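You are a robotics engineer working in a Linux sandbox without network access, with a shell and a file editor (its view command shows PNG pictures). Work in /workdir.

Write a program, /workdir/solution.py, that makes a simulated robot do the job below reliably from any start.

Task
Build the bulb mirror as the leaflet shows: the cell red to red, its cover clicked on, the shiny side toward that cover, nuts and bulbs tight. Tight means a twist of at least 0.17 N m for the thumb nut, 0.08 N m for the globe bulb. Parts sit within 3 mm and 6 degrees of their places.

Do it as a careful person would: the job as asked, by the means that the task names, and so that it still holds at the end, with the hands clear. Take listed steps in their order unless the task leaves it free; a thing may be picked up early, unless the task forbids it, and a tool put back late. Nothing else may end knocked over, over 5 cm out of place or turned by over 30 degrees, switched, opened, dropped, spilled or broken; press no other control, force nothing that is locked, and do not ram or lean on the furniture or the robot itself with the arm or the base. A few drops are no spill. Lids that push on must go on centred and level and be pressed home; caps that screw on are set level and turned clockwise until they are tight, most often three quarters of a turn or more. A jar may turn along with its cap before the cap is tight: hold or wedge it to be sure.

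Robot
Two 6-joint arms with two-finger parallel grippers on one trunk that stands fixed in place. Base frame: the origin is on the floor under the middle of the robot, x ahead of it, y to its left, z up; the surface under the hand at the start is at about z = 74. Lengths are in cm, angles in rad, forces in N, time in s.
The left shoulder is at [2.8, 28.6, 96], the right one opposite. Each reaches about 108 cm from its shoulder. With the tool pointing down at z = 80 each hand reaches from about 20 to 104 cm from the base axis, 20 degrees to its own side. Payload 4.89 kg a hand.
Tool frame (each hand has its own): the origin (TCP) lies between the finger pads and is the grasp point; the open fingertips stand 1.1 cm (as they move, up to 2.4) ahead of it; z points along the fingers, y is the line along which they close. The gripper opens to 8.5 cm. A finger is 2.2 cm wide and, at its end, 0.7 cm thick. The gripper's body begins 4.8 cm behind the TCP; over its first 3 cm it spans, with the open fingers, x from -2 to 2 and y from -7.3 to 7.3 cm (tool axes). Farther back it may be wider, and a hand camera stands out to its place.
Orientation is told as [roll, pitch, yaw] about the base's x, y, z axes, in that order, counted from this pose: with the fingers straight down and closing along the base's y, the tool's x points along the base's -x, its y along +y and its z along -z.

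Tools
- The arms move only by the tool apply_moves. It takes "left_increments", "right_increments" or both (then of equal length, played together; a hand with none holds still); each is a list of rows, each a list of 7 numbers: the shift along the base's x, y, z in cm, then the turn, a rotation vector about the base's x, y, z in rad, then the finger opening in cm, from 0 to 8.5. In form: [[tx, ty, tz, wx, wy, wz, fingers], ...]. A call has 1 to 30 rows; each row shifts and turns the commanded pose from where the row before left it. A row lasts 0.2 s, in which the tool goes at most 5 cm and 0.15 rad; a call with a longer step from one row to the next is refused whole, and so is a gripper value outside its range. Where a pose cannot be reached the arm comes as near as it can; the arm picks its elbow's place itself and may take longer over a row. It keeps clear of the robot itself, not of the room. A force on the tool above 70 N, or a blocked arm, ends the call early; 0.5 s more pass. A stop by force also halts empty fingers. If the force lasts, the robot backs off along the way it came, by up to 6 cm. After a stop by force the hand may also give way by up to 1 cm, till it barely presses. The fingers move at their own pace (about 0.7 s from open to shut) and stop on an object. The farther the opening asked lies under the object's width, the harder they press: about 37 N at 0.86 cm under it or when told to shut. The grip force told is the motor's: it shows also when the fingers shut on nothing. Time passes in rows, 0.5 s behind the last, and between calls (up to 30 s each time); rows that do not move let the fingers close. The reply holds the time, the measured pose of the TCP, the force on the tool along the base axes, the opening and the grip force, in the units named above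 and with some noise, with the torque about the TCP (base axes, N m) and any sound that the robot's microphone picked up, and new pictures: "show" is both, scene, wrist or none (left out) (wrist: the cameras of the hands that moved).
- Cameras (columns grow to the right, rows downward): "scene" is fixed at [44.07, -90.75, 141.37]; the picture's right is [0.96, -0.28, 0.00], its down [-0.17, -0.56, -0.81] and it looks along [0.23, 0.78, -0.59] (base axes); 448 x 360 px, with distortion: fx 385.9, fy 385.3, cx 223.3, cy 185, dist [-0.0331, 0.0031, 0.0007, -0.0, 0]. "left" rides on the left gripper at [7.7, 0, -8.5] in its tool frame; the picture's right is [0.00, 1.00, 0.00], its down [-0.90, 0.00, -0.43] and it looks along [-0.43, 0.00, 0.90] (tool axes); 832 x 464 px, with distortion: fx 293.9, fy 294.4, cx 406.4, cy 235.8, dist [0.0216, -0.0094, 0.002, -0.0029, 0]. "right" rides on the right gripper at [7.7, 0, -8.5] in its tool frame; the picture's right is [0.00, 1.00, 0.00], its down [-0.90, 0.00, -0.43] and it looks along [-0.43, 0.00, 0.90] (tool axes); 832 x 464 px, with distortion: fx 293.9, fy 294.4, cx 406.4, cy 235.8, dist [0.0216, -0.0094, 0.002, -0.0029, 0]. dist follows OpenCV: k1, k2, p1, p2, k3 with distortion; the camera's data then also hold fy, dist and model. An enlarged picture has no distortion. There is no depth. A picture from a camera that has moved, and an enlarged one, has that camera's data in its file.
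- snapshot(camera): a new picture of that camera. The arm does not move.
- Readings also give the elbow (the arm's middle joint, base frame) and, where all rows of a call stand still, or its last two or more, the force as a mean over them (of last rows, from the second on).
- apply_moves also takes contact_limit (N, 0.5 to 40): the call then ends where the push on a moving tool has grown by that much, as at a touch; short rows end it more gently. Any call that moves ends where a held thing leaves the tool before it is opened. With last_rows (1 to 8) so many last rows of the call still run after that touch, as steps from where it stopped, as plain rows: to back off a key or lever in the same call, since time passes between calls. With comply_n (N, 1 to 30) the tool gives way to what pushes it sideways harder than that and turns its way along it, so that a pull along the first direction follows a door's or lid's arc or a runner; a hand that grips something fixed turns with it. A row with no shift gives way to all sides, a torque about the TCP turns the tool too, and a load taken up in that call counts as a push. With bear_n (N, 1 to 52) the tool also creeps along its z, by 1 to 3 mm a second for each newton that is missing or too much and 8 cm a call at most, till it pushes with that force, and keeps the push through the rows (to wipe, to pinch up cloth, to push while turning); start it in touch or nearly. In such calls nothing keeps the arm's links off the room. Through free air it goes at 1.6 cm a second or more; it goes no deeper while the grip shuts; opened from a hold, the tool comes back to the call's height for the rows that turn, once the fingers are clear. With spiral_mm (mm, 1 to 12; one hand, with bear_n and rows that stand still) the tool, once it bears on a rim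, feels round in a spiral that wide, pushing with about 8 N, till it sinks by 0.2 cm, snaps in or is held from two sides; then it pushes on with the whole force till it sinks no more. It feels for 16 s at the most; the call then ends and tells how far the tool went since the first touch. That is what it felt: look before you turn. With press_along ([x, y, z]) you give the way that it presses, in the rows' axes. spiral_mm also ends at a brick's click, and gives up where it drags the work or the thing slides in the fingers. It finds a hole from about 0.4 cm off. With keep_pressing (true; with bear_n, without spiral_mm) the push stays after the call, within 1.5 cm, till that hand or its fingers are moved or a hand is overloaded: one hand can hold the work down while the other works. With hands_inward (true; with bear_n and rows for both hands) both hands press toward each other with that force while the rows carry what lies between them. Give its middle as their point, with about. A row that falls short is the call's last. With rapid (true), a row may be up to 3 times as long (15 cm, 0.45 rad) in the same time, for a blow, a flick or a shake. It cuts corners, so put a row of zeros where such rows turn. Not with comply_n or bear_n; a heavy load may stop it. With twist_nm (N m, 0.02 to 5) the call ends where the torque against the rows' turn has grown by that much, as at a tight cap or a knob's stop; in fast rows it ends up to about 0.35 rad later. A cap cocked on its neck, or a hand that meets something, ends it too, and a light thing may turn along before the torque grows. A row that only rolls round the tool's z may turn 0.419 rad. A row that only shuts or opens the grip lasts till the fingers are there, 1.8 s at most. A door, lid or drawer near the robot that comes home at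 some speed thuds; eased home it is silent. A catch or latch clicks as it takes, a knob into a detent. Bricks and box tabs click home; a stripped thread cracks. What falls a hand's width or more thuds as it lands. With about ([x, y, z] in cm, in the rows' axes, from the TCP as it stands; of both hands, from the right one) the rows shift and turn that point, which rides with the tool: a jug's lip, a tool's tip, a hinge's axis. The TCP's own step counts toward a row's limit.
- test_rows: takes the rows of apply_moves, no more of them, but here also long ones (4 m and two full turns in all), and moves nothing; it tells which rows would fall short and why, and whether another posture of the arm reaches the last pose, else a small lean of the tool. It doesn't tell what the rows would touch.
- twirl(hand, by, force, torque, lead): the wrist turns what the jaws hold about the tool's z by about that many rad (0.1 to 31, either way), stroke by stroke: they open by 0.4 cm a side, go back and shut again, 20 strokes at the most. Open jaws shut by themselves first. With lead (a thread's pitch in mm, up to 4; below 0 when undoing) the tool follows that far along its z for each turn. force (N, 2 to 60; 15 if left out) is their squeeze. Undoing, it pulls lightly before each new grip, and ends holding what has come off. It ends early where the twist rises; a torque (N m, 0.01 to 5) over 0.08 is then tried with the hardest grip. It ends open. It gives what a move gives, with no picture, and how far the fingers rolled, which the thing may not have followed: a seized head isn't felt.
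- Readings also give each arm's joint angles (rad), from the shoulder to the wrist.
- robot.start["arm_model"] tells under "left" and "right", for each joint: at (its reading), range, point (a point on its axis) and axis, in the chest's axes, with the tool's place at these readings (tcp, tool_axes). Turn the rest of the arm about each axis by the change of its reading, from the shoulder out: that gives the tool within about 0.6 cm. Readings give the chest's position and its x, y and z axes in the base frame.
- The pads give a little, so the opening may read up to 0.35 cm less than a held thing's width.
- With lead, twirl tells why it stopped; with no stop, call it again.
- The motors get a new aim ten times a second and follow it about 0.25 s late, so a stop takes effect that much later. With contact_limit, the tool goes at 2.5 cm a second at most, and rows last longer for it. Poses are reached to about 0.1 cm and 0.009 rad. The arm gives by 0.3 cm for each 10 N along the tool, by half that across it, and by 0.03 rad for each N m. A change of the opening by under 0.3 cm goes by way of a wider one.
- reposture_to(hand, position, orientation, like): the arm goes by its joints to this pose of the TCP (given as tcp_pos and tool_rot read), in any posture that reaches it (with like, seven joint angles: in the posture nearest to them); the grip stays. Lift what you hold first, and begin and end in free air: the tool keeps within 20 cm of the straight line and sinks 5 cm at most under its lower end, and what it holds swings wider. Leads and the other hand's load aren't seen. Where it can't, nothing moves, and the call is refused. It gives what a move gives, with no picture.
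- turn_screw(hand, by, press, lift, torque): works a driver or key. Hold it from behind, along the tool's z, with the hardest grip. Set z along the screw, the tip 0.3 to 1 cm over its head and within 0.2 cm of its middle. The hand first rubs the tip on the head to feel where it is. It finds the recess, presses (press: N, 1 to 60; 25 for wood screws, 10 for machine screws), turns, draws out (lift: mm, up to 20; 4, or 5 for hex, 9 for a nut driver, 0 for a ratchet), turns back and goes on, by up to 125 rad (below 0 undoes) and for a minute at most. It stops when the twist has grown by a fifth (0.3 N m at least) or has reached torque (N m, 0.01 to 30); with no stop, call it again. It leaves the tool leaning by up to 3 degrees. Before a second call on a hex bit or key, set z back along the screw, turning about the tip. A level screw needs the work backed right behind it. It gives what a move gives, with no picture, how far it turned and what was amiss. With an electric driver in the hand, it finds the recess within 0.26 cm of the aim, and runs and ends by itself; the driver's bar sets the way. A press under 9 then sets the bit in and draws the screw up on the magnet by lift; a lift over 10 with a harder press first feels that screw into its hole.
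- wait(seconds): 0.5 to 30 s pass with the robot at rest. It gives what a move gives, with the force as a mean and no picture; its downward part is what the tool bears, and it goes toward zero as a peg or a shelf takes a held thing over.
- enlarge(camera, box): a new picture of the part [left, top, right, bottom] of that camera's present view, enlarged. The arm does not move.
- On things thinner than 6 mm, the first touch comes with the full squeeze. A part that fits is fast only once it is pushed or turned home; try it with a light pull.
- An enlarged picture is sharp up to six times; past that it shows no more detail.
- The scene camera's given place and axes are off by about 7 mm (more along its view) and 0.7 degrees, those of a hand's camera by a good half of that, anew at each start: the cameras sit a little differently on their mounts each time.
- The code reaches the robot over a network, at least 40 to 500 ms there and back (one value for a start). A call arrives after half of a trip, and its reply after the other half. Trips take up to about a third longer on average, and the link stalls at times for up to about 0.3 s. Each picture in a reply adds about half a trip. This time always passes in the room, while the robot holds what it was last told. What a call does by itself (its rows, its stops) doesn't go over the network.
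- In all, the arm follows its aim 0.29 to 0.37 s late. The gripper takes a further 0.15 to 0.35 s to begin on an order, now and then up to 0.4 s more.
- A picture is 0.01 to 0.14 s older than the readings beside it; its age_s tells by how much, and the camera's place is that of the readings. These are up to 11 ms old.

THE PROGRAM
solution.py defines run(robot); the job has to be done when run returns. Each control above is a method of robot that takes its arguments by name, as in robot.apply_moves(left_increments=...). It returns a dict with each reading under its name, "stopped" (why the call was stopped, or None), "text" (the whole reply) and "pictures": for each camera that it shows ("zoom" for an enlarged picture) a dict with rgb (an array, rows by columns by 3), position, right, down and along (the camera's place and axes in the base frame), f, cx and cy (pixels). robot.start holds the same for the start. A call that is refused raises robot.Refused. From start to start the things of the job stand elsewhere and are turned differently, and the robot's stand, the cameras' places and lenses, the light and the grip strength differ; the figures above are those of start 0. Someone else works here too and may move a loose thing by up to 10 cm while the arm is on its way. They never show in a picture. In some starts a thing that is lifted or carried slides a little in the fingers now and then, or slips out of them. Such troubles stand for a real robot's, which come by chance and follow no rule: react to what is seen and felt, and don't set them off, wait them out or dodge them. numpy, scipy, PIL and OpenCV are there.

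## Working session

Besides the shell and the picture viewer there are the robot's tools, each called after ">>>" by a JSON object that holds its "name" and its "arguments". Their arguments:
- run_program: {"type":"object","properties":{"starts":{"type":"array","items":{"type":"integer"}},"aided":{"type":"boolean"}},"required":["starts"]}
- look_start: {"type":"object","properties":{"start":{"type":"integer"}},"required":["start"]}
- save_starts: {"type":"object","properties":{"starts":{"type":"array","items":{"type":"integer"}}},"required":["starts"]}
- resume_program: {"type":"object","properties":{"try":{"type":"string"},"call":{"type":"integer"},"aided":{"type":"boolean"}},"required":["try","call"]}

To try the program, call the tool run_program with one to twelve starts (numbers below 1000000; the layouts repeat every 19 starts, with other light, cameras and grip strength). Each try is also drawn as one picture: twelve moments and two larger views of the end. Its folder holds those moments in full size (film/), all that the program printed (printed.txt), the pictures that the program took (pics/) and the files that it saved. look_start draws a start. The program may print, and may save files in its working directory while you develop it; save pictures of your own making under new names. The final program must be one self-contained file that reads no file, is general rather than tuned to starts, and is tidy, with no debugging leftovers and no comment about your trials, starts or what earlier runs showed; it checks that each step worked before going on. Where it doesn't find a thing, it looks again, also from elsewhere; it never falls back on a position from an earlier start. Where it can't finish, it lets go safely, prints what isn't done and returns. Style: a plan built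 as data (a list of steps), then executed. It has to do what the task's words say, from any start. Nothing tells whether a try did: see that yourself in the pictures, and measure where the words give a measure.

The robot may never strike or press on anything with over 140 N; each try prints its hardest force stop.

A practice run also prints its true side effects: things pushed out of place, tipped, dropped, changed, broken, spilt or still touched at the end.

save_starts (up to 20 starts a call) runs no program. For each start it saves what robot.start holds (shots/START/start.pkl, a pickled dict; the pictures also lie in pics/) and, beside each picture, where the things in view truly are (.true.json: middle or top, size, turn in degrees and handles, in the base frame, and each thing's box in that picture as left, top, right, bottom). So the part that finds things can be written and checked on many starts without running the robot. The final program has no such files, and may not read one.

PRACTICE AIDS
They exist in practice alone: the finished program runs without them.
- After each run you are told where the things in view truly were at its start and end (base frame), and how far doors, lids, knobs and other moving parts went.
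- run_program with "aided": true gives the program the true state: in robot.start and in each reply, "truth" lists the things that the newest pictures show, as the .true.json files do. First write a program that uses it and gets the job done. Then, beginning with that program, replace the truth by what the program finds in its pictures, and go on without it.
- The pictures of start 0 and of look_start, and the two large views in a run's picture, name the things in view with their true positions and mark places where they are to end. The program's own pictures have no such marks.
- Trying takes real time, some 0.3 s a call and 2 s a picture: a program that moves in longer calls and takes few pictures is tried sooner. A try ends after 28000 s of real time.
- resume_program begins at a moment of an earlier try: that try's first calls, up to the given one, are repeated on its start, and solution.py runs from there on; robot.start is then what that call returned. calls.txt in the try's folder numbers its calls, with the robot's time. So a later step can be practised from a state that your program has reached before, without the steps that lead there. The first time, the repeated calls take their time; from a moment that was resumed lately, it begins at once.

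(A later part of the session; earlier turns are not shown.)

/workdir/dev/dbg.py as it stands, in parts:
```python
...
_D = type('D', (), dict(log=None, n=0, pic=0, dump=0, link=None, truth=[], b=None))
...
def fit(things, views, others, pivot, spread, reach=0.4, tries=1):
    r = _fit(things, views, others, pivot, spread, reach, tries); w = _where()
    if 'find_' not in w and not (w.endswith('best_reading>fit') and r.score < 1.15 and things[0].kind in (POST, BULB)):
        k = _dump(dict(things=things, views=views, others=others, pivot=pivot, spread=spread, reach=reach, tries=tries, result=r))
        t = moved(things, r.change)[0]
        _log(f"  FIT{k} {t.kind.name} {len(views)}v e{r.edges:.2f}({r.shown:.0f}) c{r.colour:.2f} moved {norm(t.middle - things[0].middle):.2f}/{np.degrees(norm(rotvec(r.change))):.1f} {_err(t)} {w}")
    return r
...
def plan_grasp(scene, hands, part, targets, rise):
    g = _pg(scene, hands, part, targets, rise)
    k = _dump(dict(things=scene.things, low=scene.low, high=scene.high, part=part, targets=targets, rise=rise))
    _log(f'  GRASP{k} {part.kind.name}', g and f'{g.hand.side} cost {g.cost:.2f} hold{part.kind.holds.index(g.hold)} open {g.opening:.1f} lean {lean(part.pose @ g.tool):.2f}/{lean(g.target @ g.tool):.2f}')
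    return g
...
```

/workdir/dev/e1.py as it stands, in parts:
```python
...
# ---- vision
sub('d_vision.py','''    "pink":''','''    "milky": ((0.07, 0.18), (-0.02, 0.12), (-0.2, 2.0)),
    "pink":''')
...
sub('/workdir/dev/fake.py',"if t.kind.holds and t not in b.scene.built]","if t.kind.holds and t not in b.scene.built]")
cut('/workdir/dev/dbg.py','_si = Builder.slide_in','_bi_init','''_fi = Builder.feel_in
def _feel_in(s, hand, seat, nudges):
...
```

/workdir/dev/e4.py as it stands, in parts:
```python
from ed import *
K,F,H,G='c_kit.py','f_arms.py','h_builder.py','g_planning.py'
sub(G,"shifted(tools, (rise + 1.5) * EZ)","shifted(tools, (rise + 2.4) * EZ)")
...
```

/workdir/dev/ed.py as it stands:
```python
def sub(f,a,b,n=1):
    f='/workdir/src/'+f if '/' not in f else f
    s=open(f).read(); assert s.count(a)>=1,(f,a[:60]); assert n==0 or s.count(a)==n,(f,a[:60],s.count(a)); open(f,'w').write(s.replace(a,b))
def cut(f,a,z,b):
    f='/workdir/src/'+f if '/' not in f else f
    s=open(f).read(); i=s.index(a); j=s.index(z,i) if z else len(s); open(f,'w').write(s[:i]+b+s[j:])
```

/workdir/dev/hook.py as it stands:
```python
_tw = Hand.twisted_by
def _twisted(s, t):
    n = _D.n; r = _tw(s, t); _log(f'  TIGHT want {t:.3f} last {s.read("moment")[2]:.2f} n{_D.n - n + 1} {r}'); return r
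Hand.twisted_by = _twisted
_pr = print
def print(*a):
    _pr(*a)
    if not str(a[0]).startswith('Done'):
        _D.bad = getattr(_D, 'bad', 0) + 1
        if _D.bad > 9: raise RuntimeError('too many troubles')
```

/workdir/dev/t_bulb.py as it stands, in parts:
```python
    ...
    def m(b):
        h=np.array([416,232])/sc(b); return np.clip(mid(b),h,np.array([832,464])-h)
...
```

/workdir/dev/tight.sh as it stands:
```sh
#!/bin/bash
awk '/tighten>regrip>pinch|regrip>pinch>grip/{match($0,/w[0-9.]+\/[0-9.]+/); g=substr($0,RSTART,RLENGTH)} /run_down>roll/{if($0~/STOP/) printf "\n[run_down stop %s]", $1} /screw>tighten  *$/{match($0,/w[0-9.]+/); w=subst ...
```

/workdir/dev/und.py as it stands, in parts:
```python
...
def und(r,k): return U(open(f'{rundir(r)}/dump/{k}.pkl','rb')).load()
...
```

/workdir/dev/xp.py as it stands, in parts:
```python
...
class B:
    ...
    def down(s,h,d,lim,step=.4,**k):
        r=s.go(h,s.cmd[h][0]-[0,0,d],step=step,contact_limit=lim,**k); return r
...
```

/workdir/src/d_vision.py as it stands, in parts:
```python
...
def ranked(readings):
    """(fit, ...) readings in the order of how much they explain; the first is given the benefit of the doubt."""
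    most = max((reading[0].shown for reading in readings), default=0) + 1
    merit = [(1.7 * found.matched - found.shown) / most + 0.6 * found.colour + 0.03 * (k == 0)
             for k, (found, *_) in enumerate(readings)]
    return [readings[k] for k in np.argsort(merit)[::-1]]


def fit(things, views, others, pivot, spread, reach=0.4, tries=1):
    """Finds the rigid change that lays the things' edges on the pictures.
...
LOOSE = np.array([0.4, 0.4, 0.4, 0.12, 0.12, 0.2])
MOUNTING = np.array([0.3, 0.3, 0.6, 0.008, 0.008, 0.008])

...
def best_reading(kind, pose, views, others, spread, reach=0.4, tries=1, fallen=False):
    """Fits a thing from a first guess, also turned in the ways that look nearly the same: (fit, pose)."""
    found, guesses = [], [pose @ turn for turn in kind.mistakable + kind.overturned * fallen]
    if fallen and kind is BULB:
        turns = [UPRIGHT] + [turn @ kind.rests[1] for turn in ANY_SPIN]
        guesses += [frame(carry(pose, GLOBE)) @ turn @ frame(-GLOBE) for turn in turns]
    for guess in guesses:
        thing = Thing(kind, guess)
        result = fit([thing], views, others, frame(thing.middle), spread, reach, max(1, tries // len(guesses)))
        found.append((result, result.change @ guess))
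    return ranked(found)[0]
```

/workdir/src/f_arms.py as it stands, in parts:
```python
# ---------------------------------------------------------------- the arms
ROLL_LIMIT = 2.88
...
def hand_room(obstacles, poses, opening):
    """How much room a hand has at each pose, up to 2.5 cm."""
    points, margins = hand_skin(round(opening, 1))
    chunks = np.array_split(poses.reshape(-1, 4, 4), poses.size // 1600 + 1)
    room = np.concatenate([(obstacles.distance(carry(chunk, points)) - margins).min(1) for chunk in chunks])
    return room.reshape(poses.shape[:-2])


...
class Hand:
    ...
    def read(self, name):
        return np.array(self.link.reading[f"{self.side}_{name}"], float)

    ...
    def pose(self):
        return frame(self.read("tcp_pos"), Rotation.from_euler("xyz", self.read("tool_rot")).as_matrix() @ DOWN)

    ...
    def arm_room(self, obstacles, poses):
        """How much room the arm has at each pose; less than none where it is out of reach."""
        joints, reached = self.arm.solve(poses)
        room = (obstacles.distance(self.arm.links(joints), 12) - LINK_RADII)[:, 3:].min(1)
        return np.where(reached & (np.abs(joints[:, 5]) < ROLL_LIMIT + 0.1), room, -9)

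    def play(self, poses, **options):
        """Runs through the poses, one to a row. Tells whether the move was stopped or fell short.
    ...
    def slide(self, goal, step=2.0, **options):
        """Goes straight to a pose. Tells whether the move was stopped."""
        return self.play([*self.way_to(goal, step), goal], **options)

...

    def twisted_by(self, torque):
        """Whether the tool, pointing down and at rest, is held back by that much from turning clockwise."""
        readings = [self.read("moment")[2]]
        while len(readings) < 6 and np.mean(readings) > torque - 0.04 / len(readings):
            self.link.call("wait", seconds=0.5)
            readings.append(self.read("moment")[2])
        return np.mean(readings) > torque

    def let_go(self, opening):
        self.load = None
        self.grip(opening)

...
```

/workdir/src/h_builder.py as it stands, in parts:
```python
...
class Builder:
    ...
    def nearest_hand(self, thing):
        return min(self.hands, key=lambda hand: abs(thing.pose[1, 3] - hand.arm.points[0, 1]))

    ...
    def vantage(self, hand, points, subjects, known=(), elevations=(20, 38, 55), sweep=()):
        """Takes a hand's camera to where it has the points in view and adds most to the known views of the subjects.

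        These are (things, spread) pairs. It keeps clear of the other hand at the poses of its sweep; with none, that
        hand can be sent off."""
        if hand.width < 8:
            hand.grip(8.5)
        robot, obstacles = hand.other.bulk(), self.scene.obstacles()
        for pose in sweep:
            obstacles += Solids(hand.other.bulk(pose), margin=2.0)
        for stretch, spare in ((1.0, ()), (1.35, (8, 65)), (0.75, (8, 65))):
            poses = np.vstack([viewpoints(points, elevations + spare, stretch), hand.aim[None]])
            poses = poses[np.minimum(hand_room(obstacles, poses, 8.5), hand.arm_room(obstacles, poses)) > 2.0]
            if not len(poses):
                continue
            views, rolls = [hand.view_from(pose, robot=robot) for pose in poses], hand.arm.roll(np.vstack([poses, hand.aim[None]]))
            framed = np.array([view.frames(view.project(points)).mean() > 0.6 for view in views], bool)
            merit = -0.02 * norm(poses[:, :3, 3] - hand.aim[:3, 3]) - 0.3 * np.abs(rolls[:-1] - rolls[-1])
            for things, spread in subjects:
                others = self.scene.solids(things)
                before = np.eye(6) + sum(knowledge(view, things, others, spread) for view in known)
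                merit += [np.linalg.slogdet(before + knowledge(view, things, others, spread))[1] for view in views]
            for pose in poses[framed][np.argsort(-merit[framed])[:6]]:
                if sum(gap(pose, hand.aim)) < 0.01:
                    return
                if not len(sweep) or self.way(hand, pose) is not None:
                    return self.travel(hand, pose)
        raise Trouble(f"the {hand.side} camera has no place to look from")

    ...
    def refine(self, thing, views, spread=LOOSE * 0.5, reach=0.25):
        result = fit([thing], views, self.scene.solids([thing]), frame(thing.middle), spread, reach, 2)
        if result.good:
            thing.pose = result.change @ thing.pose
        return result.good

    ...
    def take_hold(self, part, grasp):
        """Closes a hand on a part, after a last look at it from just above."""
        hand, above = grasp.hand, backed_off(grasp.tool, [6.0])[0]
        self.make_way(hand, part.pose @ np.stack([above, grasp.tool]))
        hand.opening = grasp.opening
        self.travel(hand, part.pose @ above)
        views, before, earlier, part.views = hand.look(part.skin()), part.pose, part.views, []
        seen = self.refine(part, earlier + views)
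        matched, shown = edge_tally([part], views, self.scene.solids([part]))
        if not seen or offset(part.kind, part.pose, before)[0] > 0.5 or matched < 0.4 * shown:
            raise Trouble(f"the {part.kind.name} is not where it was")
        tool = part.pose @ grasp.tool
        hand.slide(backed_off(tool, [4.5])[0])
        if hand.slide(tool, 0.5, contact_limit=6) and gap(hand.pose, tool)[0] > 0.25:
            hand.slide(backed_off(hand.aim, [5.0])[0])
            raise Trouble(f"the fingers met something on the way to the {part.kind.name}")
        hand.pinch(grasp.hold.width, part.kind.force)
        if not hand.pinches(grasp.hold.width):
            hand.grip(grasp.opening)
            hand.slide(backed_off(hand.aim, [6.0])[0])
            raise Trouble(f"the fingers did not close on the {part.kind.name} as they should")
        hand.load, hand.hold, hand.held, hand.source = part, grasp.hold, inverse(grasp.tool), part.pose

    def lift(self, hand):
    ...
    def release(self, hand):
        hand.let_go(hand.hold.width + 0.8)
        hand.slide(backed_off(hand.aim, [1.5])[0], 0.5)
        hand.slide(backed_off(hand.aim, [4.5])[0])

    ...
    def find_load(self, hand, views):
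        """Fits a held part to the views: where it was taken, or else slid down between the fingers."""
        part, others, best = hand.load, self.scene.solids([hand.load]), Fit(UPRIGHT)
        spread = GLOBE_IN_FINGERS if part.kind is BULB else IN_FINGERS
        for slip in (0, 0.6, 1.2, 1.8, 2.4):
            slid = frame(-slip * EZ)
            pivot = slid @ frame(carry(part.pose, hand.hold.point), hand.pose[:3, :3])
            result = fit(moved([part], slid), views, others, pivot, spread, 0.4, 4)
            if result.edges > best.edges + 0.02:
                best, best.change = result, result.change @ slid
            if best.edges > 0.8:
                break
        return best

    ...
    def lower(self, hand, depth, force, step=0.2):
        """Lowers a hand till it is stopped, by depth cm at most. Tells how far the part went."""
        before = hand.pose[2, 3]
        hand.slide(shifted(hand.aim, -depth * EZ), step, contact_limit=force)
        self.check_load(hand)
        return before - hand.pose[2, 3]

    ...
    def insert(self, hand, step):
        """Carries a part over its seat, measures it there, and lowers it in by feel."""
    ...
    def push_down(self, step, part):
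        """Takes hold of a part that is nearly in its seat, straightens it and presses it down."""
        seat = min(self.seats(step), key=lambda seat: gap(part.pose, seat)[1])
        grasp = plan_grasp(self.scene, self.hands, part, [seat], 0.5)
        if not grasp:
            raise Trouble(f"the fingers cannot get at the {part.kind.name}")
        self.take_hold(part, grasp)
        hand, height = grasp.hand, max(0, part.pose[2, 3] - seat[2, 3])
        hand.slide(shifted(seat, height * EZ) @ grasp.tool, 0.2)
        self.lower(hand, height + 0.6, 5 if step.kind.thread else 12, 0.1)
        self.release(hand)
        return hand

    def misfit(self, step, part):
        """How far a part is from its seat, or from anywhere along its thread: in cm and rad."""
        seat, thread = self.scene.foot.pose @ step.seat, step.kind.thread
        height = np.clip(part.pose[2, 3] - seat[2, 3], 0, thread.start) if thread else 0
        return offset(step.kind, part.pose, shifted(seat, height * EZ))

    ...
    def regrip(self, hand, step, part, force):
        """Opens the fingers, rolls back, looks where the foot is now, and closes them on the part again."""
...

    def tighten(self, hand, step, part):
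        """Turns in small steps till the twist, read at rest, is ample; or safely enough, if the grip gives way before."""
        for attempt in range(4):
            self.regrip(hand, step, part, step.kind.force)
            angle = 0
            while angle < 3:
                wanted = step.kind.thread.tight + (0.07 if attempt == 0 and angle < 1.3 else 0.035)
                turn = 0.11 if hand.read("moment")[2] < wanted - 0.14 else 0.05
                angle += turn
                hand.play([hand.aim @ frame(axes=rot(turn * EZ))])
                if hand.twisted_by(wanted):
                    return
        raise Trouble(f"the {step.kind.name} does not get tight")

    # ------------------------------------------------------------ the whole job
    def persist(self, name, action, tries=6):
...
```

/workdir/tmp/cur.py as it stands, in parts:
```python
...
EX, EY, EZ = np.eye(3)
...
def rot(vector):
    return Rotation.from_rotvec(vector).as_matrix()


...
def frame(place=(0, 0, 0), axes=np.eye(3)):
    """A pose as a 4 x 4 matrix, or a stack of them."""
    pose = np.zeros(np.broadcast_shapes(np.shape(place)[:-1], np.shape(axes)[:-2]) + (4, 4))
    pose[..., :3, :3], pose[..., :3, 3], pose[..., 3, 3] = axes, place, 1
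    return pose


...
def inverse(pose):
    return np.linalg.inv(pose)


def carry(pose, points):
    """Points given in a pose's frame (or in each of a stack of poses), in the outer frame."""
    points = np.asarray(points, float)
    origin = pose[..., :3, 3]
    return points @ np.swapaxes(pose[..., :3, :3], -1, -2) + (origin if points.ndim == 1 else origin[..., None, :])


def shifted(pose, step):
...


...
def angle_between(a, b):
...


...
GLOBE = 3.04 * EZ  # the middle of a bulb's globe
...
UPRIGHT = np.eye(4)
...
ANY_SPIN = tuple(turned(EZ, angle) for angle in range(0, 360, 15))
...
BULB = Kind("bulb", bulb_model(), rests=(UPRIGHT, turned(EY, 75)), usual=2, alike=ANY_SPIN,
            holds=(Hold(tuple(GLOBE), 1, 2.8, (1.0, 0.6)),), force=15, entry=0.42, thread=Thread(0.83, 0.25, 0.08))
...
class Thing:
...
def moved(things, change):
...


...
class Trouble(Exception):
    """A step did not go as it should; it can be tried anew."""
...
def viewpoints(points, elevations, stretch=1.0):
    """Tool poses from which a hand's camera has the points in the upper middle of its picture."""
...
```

```bash
cd /workdir; for r in 016_start20 016_start24 016_start23 016_start22; do echo "== $r"; grep -n -B4 "###.*not where" runs/$r/log.txt | grep -E "FIT|###|GRASP" | cut -c1-200; done
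```

```text
== 016_start20
136-  FIT28 cover 2v e0.52(347) c0.67 moved 0.01/0.2 at [ 52.59 -21.99  75.24] yaw 110.3 tilt 0.7 TRUE d[ 2.21 -4.71 -0.04] yaw 110.0 tilt 0 take_hold>refine>fit
137:### At the cover: the cover is not where it was.
141-  FIT29 cover 1v e0.20(146) c0.60 moved 0.69/7.0 at [ 53.2  -21.81  75.46] yaw 105.8 tilt 4.6 TRUE d[ 1.6  -4.89 -0.26] yaw 110.0 tilt 0 inspect>best_reading>fit
142:### The cover is not where it was.
== 016_start24
318-  FIT56 light bar 1v e0.86(105) c0.02 moved 0.37/1.2 at [41.99 28.69 74.96] yaw 115.6 tilt 173.2 TRUE d[-0.09  0.01  1.44] yaw -65.0 tilt 7 inspect>best_reading>fit
319:### The light bar is not where it was.
403-  FIT65 nut 2v e0.15(128) c0.74 moved 0.20/16.1 at [47.19  5.76 75.16] yaw 142.5 tilt 90.5 TRUE d[-0.59 -0.16 -0.56] yaw 4.0 tilt 0 inspect>best_reading>fit
404-  FIT66 nut 2v e0.35(140) c0.97 moved 0.45/9.6 at [47.37  5.62 74.78] yaw 118.6 tilt 92.2 TRUE d[-0.77 -0.02 -0.18] yaw 4.0 tilt 0 inspect>best_reading>fit
405:### The nut is not where it was.
== 016_start23
== 016_start22
820-  FIT118 bulb 3v e0.52(78) c0.14 moved 0.07/0.4 at [53.96 -9.53 92.27] yaw 15.1 tilt 0.4 TRUE d[  8.84 -10.07 -17.07] yaw 96.0 tilt 75 measure_seated>fit
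824:### The bulb is not where it was.
```

```bash
cd /workdir; grep -n -E "SURVEY|^     (light bar|nut)|FIT(5[3-9]|6[0-9]) |###" runs/016_start24/log.txt | head -48 | cut -c1-200
```

```text
18:  SURVEY2 39s
31:     nut at [46.38  5.64 74.6 ] yaw 0.2 tilt 2.8 TRUE d[ 0.22 -0.04  0.  ] yaw 4.0 tilt 0
32:     nut at [ 39.18 -21.38  74.73] yaw 0.1 tilt 5.9 TRUE d[ 0.22 -0.12 -0.13] yaw 12.0 tilt 0
33:     light bar at [41.72 28.69 75.47] yaw 115.3 tilt 174.6 TRUE d[0.08 0.01 0.93] yaw -65.0 tilt 7
124:### Done: the cell, red end to the red plate.
168:### Done: the cover.
215:### Done: the first post, groove inward.
261:### Done: the second post, groove inward.
289:  FIT53 foot 4v e0.95(838) c0.95 moved 0.04/0.1 at [56.6   5.74 82.15] yaw -94.4 tilt 0.0 TRUE d[ 0.   -0.04  0.05] yaw -95.0 tilt 0 check_foot>follow_foot>fit
312:  FIT54 foot 4v e0.93(902) c0.89 moved 0.03/0.1 at [56.61  5.71 82.15] yaw -94.5 tilt 0.1 TRUE d[-0.01 -0.01  0.05] yaw -95.0 tilt 0 measure_seated>follow_foot>fit
313:  FIT55 panel 4v e0.77(110) c0.96 moved 0.23/1.8 at [58.68  5.52 81.44] yaw -94.5 tilt 1.8 TRUE d[ 0.02 -0.12  0.16] yaw -95.0 tilt 0 measure_seated>fit
314:### Done: the panel, shiny side to the cover.
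318:  FIT56 light bar 1v e0.86(105) c0.02 moved 0.37/1.2 at [41.99 28.69 74.96] yaw 115.6 tilt 173.2 TRUE d[-0.09  0.01  1.44] yaw -65.0 tilt 7 inspect>best_reading>fit
319:### The light bar is not where it was.
337:  SURVEY57 17s
347:     light bar at [41.86 28.75 76.42] yaw 115.4 tilt 6.8 TRUE d[ 0.04 -0.05 -0.02] yaw -65.0 tilt 7
351:     nut at [ 39.39 -21.22  74.76] yaw 0.7 tilt 10.7 TRUE d[ 0.01 -0.28 -0.16] yaw 12.0 tilt 0
352:     nut at [47.26  5.64 75.22] yaw 127.6 tilt 84.4 TRUE d[-0.66 -0.04 -0.62] yaw 4.0 tilt 0
356:  FIT58 light bar 1v e0.89(208) c0.83 moved 0.10/0.1 at [41.86 28.66 76.38] yaw 115.5 tilt 6.9 TRUE d[0.04 0.04 0.02] yaw -65.0 tilt 7 inspect>best_reading>fit
357:  FIT59 light bar 9v e0.89(443) c0.88 moved 0.10/0.3 at [41.85 28.74 76.45] yaw 115.4 tilt 7.1 TRUE d[ 0.05 -0.04 -0.05] yaw -65.0 tilt 7 inspect>refine>fit
362:  FIT61 light bar 3v e0.93(390) c0.77 moved 0.01/0.1 at [41.85 28.73 76.44] yaw 115.5 tilt 7.0 TRUE d[ 0.05 -0.03 -0.04] yaw -65.0 tilt 7 take_hold>refine>fit
377:  FIT62 foot 4v e0.91(578) c0.93 moved 0.03/0.4 at [56.61  5.7  82.17] yaw -94.4 tilt 0.1 TRUE d[-0.01 -0.    0.03] yaw -95.0 tilt 0 check_foot>follow_foot>fit
395:  FIT63 foot 4v e0.94(563) c0.90 moved 0.03/0.1 at [56.61  5.73 82.17] yaw -94.4 tilt 0.0 TRUE d[-0.01 -0.03  0.03] yaw -95.0 tilt 0 measure_seated>follow_foot>fit
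396:  FIT64 light bar 4v e0.96(387) c0.68 moved 0.08/0.1 at [58.66  5.52 88.82] yaw 85.5 tilt 0.0 TRUE d[ 0.04 -0.02 -0.02] yaw -95.0 tilt 0 measure_seated>fit
397:### Done: the light bar.
403:  FIT65 nut 2v e0.15(128) c0.74 moved 0.20/16.1 at [47.19  5.76 75.16] yaw 142.5 tilt 90.5 TRUE d[-0.59 -0.16 -0.56] yaw 4.0 tilt 0 inspect>best_reading>fit
404:  FIT66 nut 2v e0.35(140) c0.97 moved 0.45/9.6 at [47.37  5.62 74.78] yaw 118.6 tilt 92.2 TRUE d[-0.77 -0.02 -0.18] yaw 4.0 tilt 0 inspect>best_reading>fit
405:### The nut is not where it was.
422:  SURVEY67 19s
432:     light bar at [58.62  5.57 88.8 ] yaw -94.7 tilt 0.0 TRUE d[ 0.08 -0.07 -0.  ] yaw -95.0 tilt 0
436:     nut at [46.69  5.57 74.53] yaw 0.5 tilt 10.0 TRUE d[-0.09  0.03  0.07] yaw 4.0 tilt 0
437:     nut at [ 39.47 -21.47  74.55] yaw 0.8 tilt 8.4 TRUE d[-0.07 -0.03  0.05] yaw 12.0 tilt 0
441:  FIT68 nut 1v e0.94(59) c0.94 moved 0.22/9.3 at [46.6   5.79 74.58] yaw -0.2 tilt 0.9 TRUE d[-0.   -0.19  0.02] yaw 4.0 tilt 0 inspect>best_reading>fit
442:  FIT69 nut 9v e0.89(151) c0.80 moved 0.15/0.3 at [46.59  5.67 74.66] yaw -0.2 tilt 0.8 TRUE d[ 0.01 -0.07 -0.06] yaw 4.0 tilt 0 inspect>refine>fit
622:### Done: the first nut.
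827:### Done: the second nut.
935:### Done: the middle bulb.
1050:### Done: the second bulb.
1159:### Done: the third bulb.
```

```bash
cd /workdir; grep -H -E "not in the fingers|thud" runs/*/log.txt | cut -c1-220; ls runs | tr '\n' ' '; grep -n -E "FIT(119|12[0-9]|13[0-9]|14[0-9]) |GRASP1[2-9]|###" runs/016_start22/log.txt | tail -32 | cut -c1-190
```

```text
runs/016_start22/log.txt:589 t1080 l 3r  [54.32, -9.85, 94.54] e0.00/0.000 F[-0.1, -0.3, -0.3] M[-0.02, 0.02, 0.0] w3.6/0.1 j-0.141 release>let_go>grip  thud
002_start1 003_start2 004_start2 005_start2 006_start2 007_start2 008_start2 009_start0 009_start1 009_start12 009_start13 009_start14 009_start15 009_start18 009_start3 009_start6 009_start7 009_start8 009_start9 010_start2 011_start0 011_start13 011_start2 011_start8 012_start0 012_start13 012_start2 012_start8 013_start0 014_start0 015_start19 015_start21 015_start27 015_start32 016_start20 016_start22 016_start23 016_start24 938:  FIT135 foot 1v e0.78(470) c0.71 moved 0.01/0.1 at [55.9  -9.61 82.15] yaw 90.1 tilt 0.0 TRUE d[-0.    0.01  0.05] yaw 90.0 tilt 0 check_foot>follow_foot>fit
969:  FIT136 foot 2v e0.83(960) c0.82 moved 0.02/0.1 at [55.92 -9.6  82.14] yaw 90.1 tilt 0.1 TRUE d[-0.02  0.    0.06] yaw 90.0 tilt 0 measure_seated>follow_foot>fit
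970:  FIT137 bulb 2v e0.83(69) c0.94 moved 0.11/0.6 at [53.95 -9.57 91.28] yaw 0.1 tilt 0.6 TRUE d[-0.05  0.07  0.02] yaw 140.0 tilt 0 screw>measure_seated>fit
971:### Done: the middle bulb.
975:  FIT138 bulb 9v e0.86(122) c0.81 moved 0.02/1.6 at [ 78.03 -35.58  76.26] yaw 2.7 tilt 18.5 TRUE d[-0.03 -0.22 -0.06] yaw 173.0 tilt 0 inspect>refine>fit
976:  GRASP139 bulb right cost 0.42 hold0 open 4.3 lean 0.32/0.00
979:  FIT140 bulb 2v e0.80(105) c0.80 moved 0.05/3.5 at [ 78.04 -35.58  76.2 ] yaw 0.4 tilt 18.3 TRUE d[-0.04 -0.22 -0.  ] yaw 173.0 tilt 0 take_hold>refine>fit
993:  FIT141 foot 2v e0.89(695) c0.83 moved 0.04/0.1 at [55.92 -9.57 82.16] yaw 90.2 tilt 0.1 TRUE d[-0.02 -0.03  0.04] yaw 90.0 tilt 0 check_foot>follow_foot>fit
1000:  FIT142 foot 2v e0.87(718) c0.86 moved 0.07/0.2 at [55.93 -9.63 82.15] yaw 90.2 tilt 0.1 TRUE d[-0.03  0.03  0.05] yaw 90.0 tilt 0 check_foot>follow_foot>fit
1017:  FIT143 foot 2v e0.89(783) c0.85 moved 0.04/0.2 at [55.9  -9.6  82.15] yaw 90.3 tilt 0.1 TRUE d[-0.   -0.    0.05] yaw 90.0 tilt 0 measure_seated>follow_foot>fit
1018:  FIT144 bulb 2v e0.94(121) c0.83 moved 0.07/0.0 at [53.92 -4.41 92.18] yaw 75.3 tilt 0.0 TRUE d[-0.02  0.11  0.02] yaw -112.0 tilt 0 measure_seated>fit
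1023:  FIT145 foot 1v e0.79(378) c0.67 moved 0.01/0.1 at [55.89 -9.6  82.15] yaw 90.3 tilt 0.0 TRUE d[0.01 0.   0.05] yaw 90.0 tilt 0 check_foot>follow_foot>fit
1031:  FIT146 foot 1v e0.85(402) c0.62 moved 0.02/0.1 at [55.9  -9.62 82.15] yaw 90.2 tilt 0.0 TRUE d[0.   0.02 0.05] yaw 90.0 tilt 0 check_foot>follow_foot>fit
1038:  FIT147 foot 1v e0.87(400) c0.59 moved 0.02/0.0 at [55.9  -9.6  82.15] yaw 90.2 tilt 0.0 TRUE d[-0.   -0.    0.05] yaw 90.0 tilt 0 check_foot>follow_foot>fit
1045:  FIT148 foot 1v e0.87(402) c0.61 moved 0.04/0.1 at [55.93 -9.63 82.15] yaw 90.2 tilt 0.0 TRUE d[-0.03  0.03  0.05] yaw 90.0 tilt 0 check_foot>follow_foot>fit
1052:  FIT149 foot 1v e0.84(390) c0.65 moved 0.04/0.1 at [55.89 -9.63 82.15] yaw 90.3 tilt 0.0 TRUE d[-0.09  0.03  0.05] yaw 90.0 tilt 0 check_foot>follow_foot>fit
1087:### Done: the second bulb.
1094:  GRASP153 bulb None
1095:### The bulb cannot go in as it lies; it is set down elsewhere first.
1096:  GRASP154 bulb None
1097:  GRASP155 bulb None
1098:### At the third bulb: the fingers cannot get at the bulb.
1104:  GRASP157 bulb None
1105:### The bulb cannot go in as it lies; it is set down elsewhere first.
1106:  GRASP158 bulb None
1107:  GRASP159 bulb None
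1108:### At the third bulb: the fingers cannot get at the bulb.
1114:  GRASP161 bulb None
1115:### The bulb cannot go in as it lies; it is set down elsewhere first.
1116:  GRASP162 bulb None
1117:  GRASP163 bulb None
1118:### At the third bulb: the fingers cannot get at the bulb.
```

```bash
cd /workdir/dev; export OMP_NUM_THREADS=1 OPENBLAS_NUM_THREADS=1; grep -H -E "FIT[0-9]+ bulb.*(inspect|take_hold)" ../runs/01[56]*/log.txt | sed -e 's/.*runs.//' -e 's/.log.txt: *//' -e 's/moved [^ ]* at \[[^]]*\]//' | cut -c1-150; python und.py 016_start22 138 120 152
```

```text
015_start32FIT119 bulb 2v e0.88(171) c0.68  yaw -14.8 tilt 81.0 TRUE d[-0.   -0.01  0.04] yaw -83.0 tilt 81 inspect>best_reading>fit
015_start32FIT120 bulb 2v e0.88(80) c0.85  yaw 0.0 tilt 0.2 TRUE d[-0.8  -0.01  0.74] yaw -83.0 tilt 81 inspect>best_reading>fit
015_start32FIT121 bulb 2v e0.89(172) c0.68  yaw 0.0 tilt 81.0 TRUE d[-0.   -0.01  0.04] yaw -83.0 tilt 81 inspect>best_reading>fit
015_start32FIT122 bulb 10v e0.85(265) c0.84  yaw -14.9 tilt 81.1 TRUE d[ 0.01 -0.02  0.05] yaw -83.0 tilt 81 inspect>refine>fit
015_start32FIT126 bulb 3v e0.86(268) c0.73  yaw -15.4 tilt 81.3 TRUE d[-0.   -0.    0.04] yaw -83.0 tilt 81 take_hold>refine>fit
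015_start32FIT128 bulb 2v e0.87(142) c0.92  yaw 44.8 tilt 74.1 TRUE d[0.04 0.   0.01] yaw -31.0 tilt 74 inspect>best_reading>fit
015_start32FIT129 bulb 2v e0.88(142) c0.92  yaw 39.5 tilt 74.2 TRUE d[0.04 0.   0.01] yaw -31.0 tilt 74 inspect>best_reading>fit
015_start32FIT130 bulb 2v e0.87(142) c0.92  yaw 44.7 tilt 74.2 TRUE d[0.04 0.   0.01] yaw -31.0 tilt 74 inspect>best_reading>fit
015_start32FIT131 bulb 2v e0.87(142) c0.92  yaw 44.8 tilt 74.1 TRUE d[0.04 0.   0.01] yaw -31.0 tilt 74 inspect>refine>fit
015_start32FIT133 bulb 3v e0.79(229) c0.94  yaw 44.6 tilt 74.2 TRUE d[0.05 0.03 0.03] yaw -31.0 tilt 74 take_hold>refine>fit
015_start32FIT146 bulb 1v e0.95(62) c0.77  yaw 0.2 tilt 0.3 TRUE d[ 0.03 -0.    0.07] yaw 84.0 tilt 0 inspect>best_reading>fit
015_start32FIT147 bulb 9v e0.86(176) c0.89  yaw 0.2 tilt 0.2 TRUE d[0.04 0.02 0.03] yaw 84.0 tilt 0 inspect>refine>fit
015_start32FIT149 bulb 2v e0.97(118) c0.88  yaw 0.2 tilt 0.2 TRUE d[ 0.08  0.06 -0.02] yaw 84.0 tilt 0 take_hold>refine>fit
015_start32FIT161 bulb 9v e0.90(130) c0.84  yaw -0.4 tilt 0.5 TRUE d[-0.05  0.01 -0.04] yaw -171.0 tilt 0 inspect>refine>fit
015_start32FIT163 bulb 2v e0.92(137) c0.76  yaw -0.4 tilt 0.6 TRUE d[ 0.    0.02 -0.01] yaw -171.0 tilt 0 take_hold>refine>fit
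016_start20FIT102 bulb 1v e0.94(64) c0.64  yaw 0.0 tilt 0.3 TRUE d[ 0.03 -0.01 -0.01] yaw -92.0 tilt 0 inspect>best_reading>fit
016_start20FIT103 bulb 9v e0.91(158) c0.75  yaw 0.0 tilt 0.6 TRUE d[ 0.03 -0.02 -0.01] yaw -92.0 tilt 0 inspect>refine>fit
016_start20FIT105 bulb 2v e0.96(119) c0.81  yaw 0.0 tilt 0.2 TRUE d[ 0.02 -0.04  0.01] yaw -92.0 tilt 0 take_hold>refine>fit
016_start20FIT116 bulb 1v e0.94(64) c0.78  yaw 0.0 tilt 0.2 TRUE d[ 0.02 -0.04 -0.04] yaw -4.0 tilt 0 inspect>best_reading>fit
016_start20FIT117 bulb 9v e0.88(171) c0.87  yaw 0.0 tilt 0.2 TRUE d[ 0.01 -0.04 -0.05] yaw -4.0 tilt 0 inspect>refine>fit
016_start20FIT119 bulb 2v e0.94(118) c0.89  yaw 0.0 tilt 0.3 TRUE d[ 0.03 -0.05 -0.02] yaw -4.0 tilt 0 take_hold>refine>fit
016_start20FIT130 bulb 9v e0.86(146) c0.88  yaw 0.0 tilt 0.3 TRUE d[-0.03  0.01  0.  ] yaw -21.0 tilt 0 inspect>refine>fit
016_start20FIT132 bulb 2v e0.89(119) c0.79  yaw 0.0 tilt 0.3 TRUE d[-0.03 -0.    0.01] yaw -21.0 tilt 0 take_hold>refine>fit
016_start22FIT109 bulb 1v e0.94(62) c0.66  yaw 0.2 tilt 0.1 TRUE d[-0.02  0.02  0.09] yaw -176.0 tilt 0 inspect>best_reading>fit
016_start22FIT110 bulb 9v e0.91(116) c0.84  yaw 0.2 tilt 0.1 TRUE d[-0.02  0.04  0.07] yaw -176.0 tilt 0 inspect>refine>fit
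016_start22FIT112 bulb 2v e0.93(119) c0.82  yaw 0.2 tilt 0.3 TRUE d[-0.03  0.08  0.02] yaw -176.0 tilt 0 take_hold>refine>fit
016_start22FIT120 bulb 2v e0.59(171) c0.74  yaw 45.0 tilt 74.4 TRUE d[-0.01 -0.02 -0.04] yaw 96.0 tilt 75 inspect>refine>fit
016_start22FIT124 bulb 1v e0.94(62) c0.62  yaw 0.0 tilt 0.2 TRUE d[ 0.02  0.04 -0.02] yaw 110.0 tilt 0 inspect>best_reading>fit
016_start22FIT125 bulb 9v e0.89(137) c0.88  yaw 0.0 tilt 0.2 TRUE d[ 0.    0.04 -0.04] yaw 110.0 tilt 0 inspect>refine>fit
016_start22FIT127 bulb 2v e0.94(118) c0.79  yaw 0.0 tilt 0.2 TRUE d[0.06 0.06 0.02] yaw 110.0 tilt 0 take_hold>refine>fit
016_start22FIT138 bulb 9v e0.86(122) c0.81  yaw 2.7 tilt 18.5 TRUE d[-0.03 -0.22 -0.06] yaw 173.0 tilt 0 inspect>refine>fit
016_start22FIT140 bulb 2v e0.80(105) c0.80  yaw 0.4 tilt 18.3 TRUE d[-0.04 -0.22 -0.  ] yaw 173.0 tilt 0 take_hold>refine>fit
016_start22FIT152 bulb 4v e0.85(370) c0.56  yaw 45.3 tilt 75.1 TRUE d[-0.02  0.07  0.06] yaw 96.0 tilt 75 inspect>refine>fit
016_start22FIT156 bulb 4v e0.84(396) c0.45  yaw 45.3 tilt 75.2 TRUE d[-0.03  0.05  0.08] yaw 96.0 tilt 75 inspect>refine>fit
016_start22FIT160 bulb 4v e0.87(393) c0.45  yaw 45.2 tilt 75.2 TRUE d[-0.02  0.05  0.08] yaw 96.0 tilt 75 inspect>refine>fit
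016_start23FIT100 bulb 9v e0.82(149) c0.82  yaw -0.0 tilt 0.7 TRUE d[ 0.08 -0.06 -0.06] yaw -65.0 tilt 0 inspect>refine>fit
016_start23FIT102 bulb 2v e0.91(139) c0.83  yaw -0.0 tilt 0.0 TRUE d[ 0.09 -0.08 -0.08] yaw -65.0 tilt 0 take_hold>refine>fit
016_start23FIT113 bulb 9v e0.87(135) c0.80  yaw 0.3 tilt 0.3 TRUE d[ 0.   -0.03 -0.02] yaw 100.0 tilt 0 inspect>refine>fit
016_start23FIT115 bulb 2v e0.92(116) c0.76  yaw 0.3 tilt 0.3 TRUE d[ 0.   -0.03 -0.01] yaw 100.0 tilt 0 take_hold>refine>fit
016_start23FIT126 bulb 1v e0.93(64) c0.68  yaw -0.7 tilt 0.4 TRUE d[ 0.07 -0.06  0.05] yaw -77.0 tilt 0 inspect>best_reading>fit
016_start23FIT127 bulb 9v e0.82(167) c0.81  yaw -0.8 tilt 3.6 TRUE d[ 0.1  -0.02  0.  ] yaw -77.0 tilt 0 inspect>refine>fit
016_start23FIT129 bulb 2v e0.95(108) c0.83  yaw -0.8 tilt 0.4 TRUE d[ 0.03 -0.02 -0.02] yaw -77.0 tilt 0 take_hold>refine>fit
016_start24FIT102 bulb 1v e0.96(64) c0.72  yaw 0.0 tilt 0.4 TRUE d[-0.01 -0.09  0.02] yaw -172.0 tilt 0 inspect>best_reading>fit
016_start24FIT103 bulb 9v e0.83(210) c0.80  yaw 0.0 tilt 0.5 TRUE d[-0.01 -0.05 -0.02] yaw -172.0 tilt 0 inspect>refine>fit
016_start24FIT105 bulb 2v e0.95(119) c0.84  yaw 0.0 tilt 0.5 TRUE d[ 0.01 -0.01 -0.06] yaw -172.0 tilt 0 take_hold>refine>fit
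016_start24FIT116 bulb 1v e0.94(64) c0.86  yaw 0.4 tilt 0.3 TRUE d[-0.02 -0.04 -0.01] yaw 172.0 tilt 0 inspect>best_reading>fit
016_start24FIT117 bulb 9v e0.82(155) c0.87  yaw 0.4 tilt 0.6 TRUE d[-0.02 -0.05 -0.02] yaw 172.0 tilt 0 inspect>refine>fit
016_start24FIT119 bulb 2v e0.96(118) c0.92  yaw 0.4 tilt 0.3 TRUE d[-0.   -0.03  0.  ] yaw 172.0 tilt 0 take_hold>refine>fit
016_start24FIT130 bulb 1v e0.96(64) c0.53  yaw -0.1 tilt 0.2 TRUE d[-0.05 -0.07 -0.03] yaw -146.0 tilt 0 inspect>best_reading>fit
016_start24FIT131 bulb 9v e0.87(111) c0.70  yaw -0.1 tilt 0.3 TRUE d[-0.03 -0.1   0.01] yaw -146.0 tilt 0 inspect>refine>fit
016_start24FIT133 bulb 2v e0.94(119) c0.75  yaw -0.1 tilt 0.3 TRUE d[-0.05 -0.07 -0.03] yaw -146.0 tilt 0 take_hold>refine>fit
```

View /workdir/tmp/a.png

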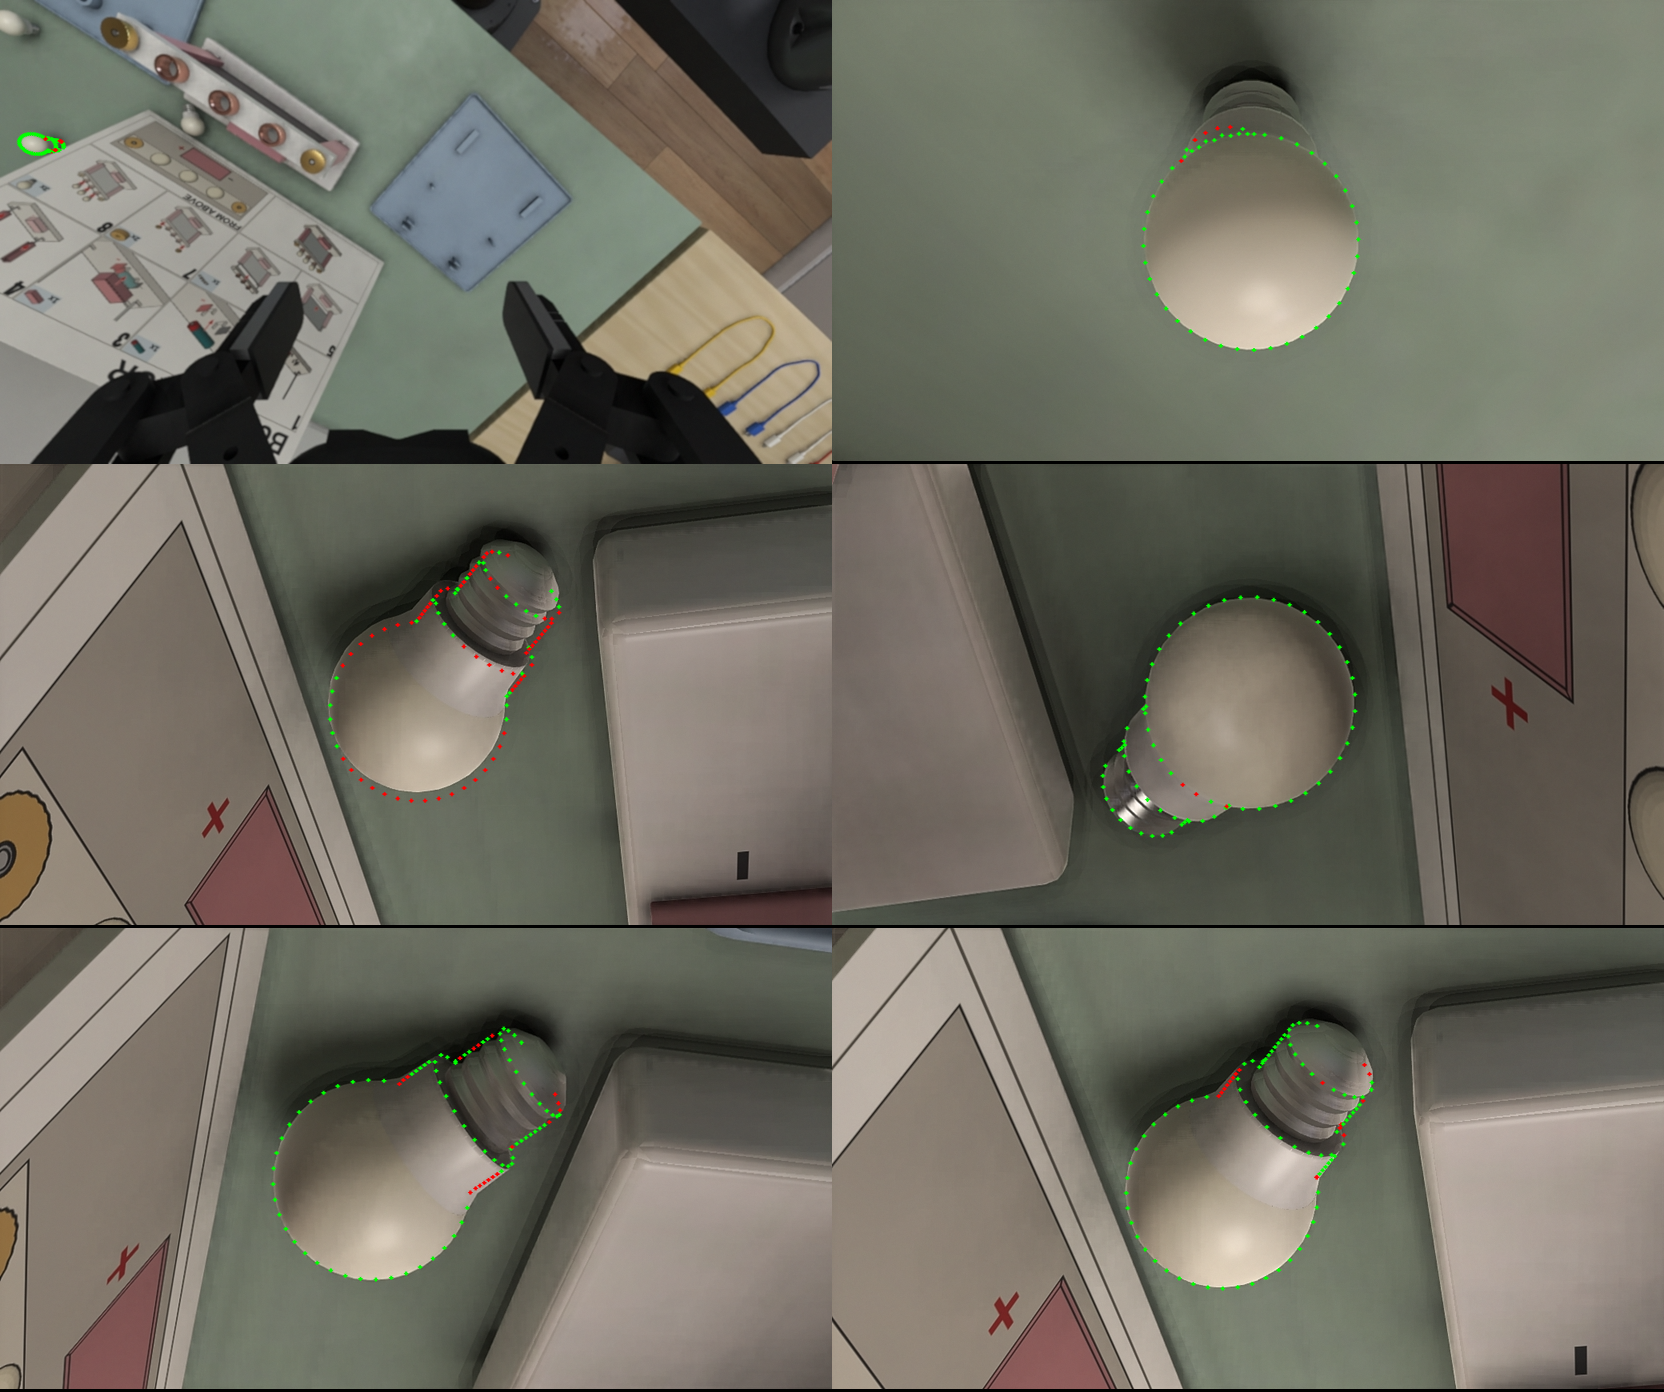

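```bash
cd /workdir/dev; export OMP_NUM_THREADS=1 OPENBLAS_NUM_THREADS=1; cat > e5.py <<'E'
from ed import *
H='h_builder.py'
cut(H,'        for stretch, spare in ((1.0, ())','            views, rolls =','''        for choice in (elevations, (8, 30, 46, 65)):
            poses = np.stack([viewpoints(points, choice, stretch) for stretch in (1.0, 1.35, 0.75, 1.7)], 1)
            poses = np.vstack([poses, [[hand.aim] * 4]]).reshape(-1, 4, 4)
            free = (np.minimum(hand_room(obstacles, poses, 8.5), hand.arm_room(obstacles, poses)) > 2.0).reshape(-1, 4)
            poses = poses[(4 * np.arange(len(free)) + free.argmax(1))[free.any(1)]]
            if len(poses) < (4 if choice is elevations else 1):
                continue
''')
sub(H,'''        hand.load, hand.hold, hand.held, hand.source = part, grasp.hold, inverse(grasp.tool), part.pose
''','''        hand.load, hand.hold, hand.source = part, grasp.hold, part.pose
        hand.held = shifted(inverse(grasp.tool), carry(inverse(hand.pose), tool[:3, 3]) * [1, 0, 1])
''')
cut(H,'        for slip in (0, 0.6','        return best','''        for slip, reach, tries in [(0, 0.14, 1)] + [(slip, 0.4, 4) for slip in (0, 0.6, 1.2, 1.8, 2.4)]:
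            slid = frame(-slip * EZ)
            pivot = slid @ frame(carry(part.pose, hand.hold.point), hand.pose[:3, :3])
            result = fit(moved([part], slid), views, others, pivot, spread, reach, tries)
            if result.edges > best.edges + 0.02:
                best, best.change = result, result.change @ slid
            if best.edges > (0.8 if tries > 1 else 0.88):
                break
''')
cut(H,'        grasp = plan_grasp(self.scene, self.hands, part, [seat], 0.5)','    def misfit','''        height = part.pose[2, 3] - seat[2, 3]
        if step.kind.thread and height < -0.2:
            return self.nearest_hand(part)
        grasp = plan_grasp(self.scene, self.hands, part, [seat], 0.5)
        if not grasp:
            raise Trouble(f"the fingers cannot get at the {part.kind.name}")
        self.take_hold(part, grasp)
        grasp.hand.slide(shifted(seat, height * EZ) @ grasp.tool, 0.2)
        self.lower(grasp.hand, height + 0.6, 5 if step.kind.thread else 12, 0.1)
        self.release(grasp.hand)
        return grasp.hand

''')
sub(H,'"""Takes hold of a part that is nearly in its seat, straightens it and presses it down."""','"""Straightens a part that is nearly in its seat and presses it down, unless its thread has already taken it."""')
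sub(H,'''                if result.good:
                    part.pose, part.views = result.change @ part.pose, views''','''                if result.good or result.edges > 0.85:
                    part.pose, part.views = result.change @ part.pose, views''')
cut(H,'    def tighten','    # -----------','''    def tighten(self, hand, step, part):
        """Turns in small steps till the twist is ample; or safely enough, if the grip gives way before."""
        for margin in (1.3, 1.15, 1.15, 1.15):
            self.regrip(hand, step, part, step.kind.force)
            wanted, angle, twists = margin * step.kind.thread.tight + 0.01, 0, [0.0] * 3
            while angle < 3:
                turn = 0.1 if twists[-1] < wanted - 0.14 else 0.05
                angle += turn
                hand.play([hand.aim @ frame(axes=rot(turn * EZ))])
                twists.append(hand.read("moment")[2])
                if np.mean(twists[-4:]) > wanted:
                    return
        raise Trouble(f"the {step.kind.name} does not get tight")

''')
cut('f_arms.py','    def twisted_by','    def let_go','')
cut('d_vision.py','    found, guesses = [], [pose @ turn for turn in kind.mistakable','    return ranked(found)[0]','''    found, guesses = [], [(pose @ turn, spread) for turn in kind.mistakable + kind.overturned * fallen]
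    count = max(1, tries // len(guesses))
    if kind is BULB:
        turns = [UPRIGHT] + [turn @ kind.rests[1] for turn in ANY_SPIN] * fallen
        guesses = [(frame(carry(pose, GLOBE)) @ turn @ frame(-GLOBE), spread * LEVEL) for turn in turns] + guesses
    for guess, freedom in guesses:
        thing = Thing(kind, guess)
        result = fit([thing], views, others, frame(thing.middle), freedom, reach, count if freedom is spread else 1)
        found.append((result, result.change @ guess))
''')
sub('d_vision.py','MOUNTING = np','LEVEL = np.array([1, 1, 1, 0.01, 0.01, 1])\nMOUNTING = np')
open('hook.py','w').write('''_pr = print
def print(*a):
    _pr(*a)
    if not str(a[0]).startswith('Done'):
        _D.bad = getattr(_D, 'bad', 0) + 1
        if _D.bad > 9: raise RuntimeError('too many troubles')
''')
sub('/workdir/dev/dbg.py',"if 'find_' not in w and not","if ('find_' not in w or 'find_load' in w) and not")
open('tight.sh','w').write('''#!/bin/bash
awk '/regrip>pinch>grip/{match($0,/w[0-9.]+\\/[0-9.]+/); g=substr($0,RSTART,RLENGTH)} /tighten>regrip>roll/{printf " | "} /1r .*screw>tighten  *$/{match($0,/M\\[[^]]*\\]/); split(substr($0,RSTART+2,RLENGTH-3),m,","); printf "%d ", m[3]*100} /### Done.*(nut|bulb)/{printf "(%s) %s\\n", g, $5}' /workdir/runs/$1/log.txt
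''')
E
python e5.py; ./tight.sh 016_start24; python t_vant.py | head -20; cat > /tmp/x.py <<'E'
import sys; sys.path.insert(0,'/workdir/dev')
from und import *
for R,ks in (('016_start22',(138,120,109,124)),('016_start23',(100,113,127)),('015_start32',(122,131,161))):
  for k in ks:
    d=und(R,k); t=d['things'][0]; fallen=bool(t.pose[2,2]<.9); V=d['views'][-1-fallen:]; t0=time.time()
    r,p=best_reading(BULB,t.pose,V,d['others'],LOOSE*.5,.4,4,fallen); print(R,k,f'{r.edges:.2f}({r.shown:.0f}) {r.colour:.2f}',np.degrees(angle_between(t.pose[:3,2],EZ)).round(1),'->',np.degrees(angle_between(p[:3,2],EZ)).round(1),np.degrees(angle_between(p[:3,2],t.pose[:3,2])).round(1),round(time.time()-t0,1))
E
python /tmp/x.py
```

```text
 | 6 12 15 14 19 17 30 25 36 38 46 42 34 33 30 26 28 16 19 14 12 3 2 0 44 (w2.39/28.3) nut.
 | 11 12 12 15 14 11 11 6 -2 13 15 27 24 32 36 43 42 35 36 32 25 27 24 16 16 10 2 -1 9 36 42 (w2.6/28.8) nut.
 | 11 11 11 16 18 16 22 (w2.76/14.0) bulb.
 | 9 8 13 13 16 12 13 20 (w2.76/13.3) bulb.
 | 11 15 12 17 18 21 (w2.74/13.6) bulb.
way [ 61.42 -22.6  116.79] True 57 44.0
go [ 61.42 -22.6  116.79] 0.3316125578847313
[ 34.65 -25.72 122.22] 0 478 0.0 6.1
[ 41.34 -31.32 122.22] 0 410 0.0 5.8
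[ 49.54 -34.3  122.22] 20 373 4.4 5.6
[ 58.27 -34.3  122.22] 37 455 6.0 5.4
[ 66.47 -31.3  122.22] 57 676 6.2 5.7
[ 73.15 -25.69 122.22] 61 721 6.3 5.8
[ 77.51 -18.13 122.22] 43 682 6.2 5.8
[ 20.48  -9.57 113.47] 57 481 5.0 5.5
[ 28.97 -18.64 108.66] 49 459 5.3 6.1
[ 33.58 -26.61 108.66] 29 486 5.0 6.4
[ 40.64 -32.53 108.66] 24 501 4.8 6.6
[ 49.3  -35.67 108.66] 46 465 5.7 6.0
[ 58.51 -35.67 108.66] 53 599 5.9 5.8
[ 67.16 -32.51 108.66] 71 744 5.8 6.0
[ 74.22 -26.59 108.66] 73 733 5.9 6.0
[ 78.82 -18.6  108.66] 59 695 6.0 5.9
[ 49.77 -49.31 116.22] 0 321 0.0 5.5
016_start22 138 0.95(62) 0.55 20.1 -> 0.0 20.1 0.3
016_start22 120 0.85(171) 0.68 73.9 -> 74.7 0.9 2.3
016_start22 109 0.92(62) 0.65 4.2 -> 0.0 4.2 0.3
016_start22 124 0.94(62) 0.61 4.8 -> 0.0 4.8 0.3
016_start23 100 0.87(84) 0.67 0.6 -> 0.5 0.1 0.3
016_start23 113 0.91(62) 0.54 0.2 -> 0.0 0.2 0.3
016_start23 127 0.93(64) 0.68 0.4 -> 0.0 0.4 0.3
015_start32 122 0.87(171) 0.68 81.0 -> 81.0 0.0 2.6
015_start32 131 0.87(142) 0.92 74.1 -> 74.1 0.0 2.5
015_start32 161 0.90(81) 0.55 0.4 -> 0.0 0.4 0.2
```

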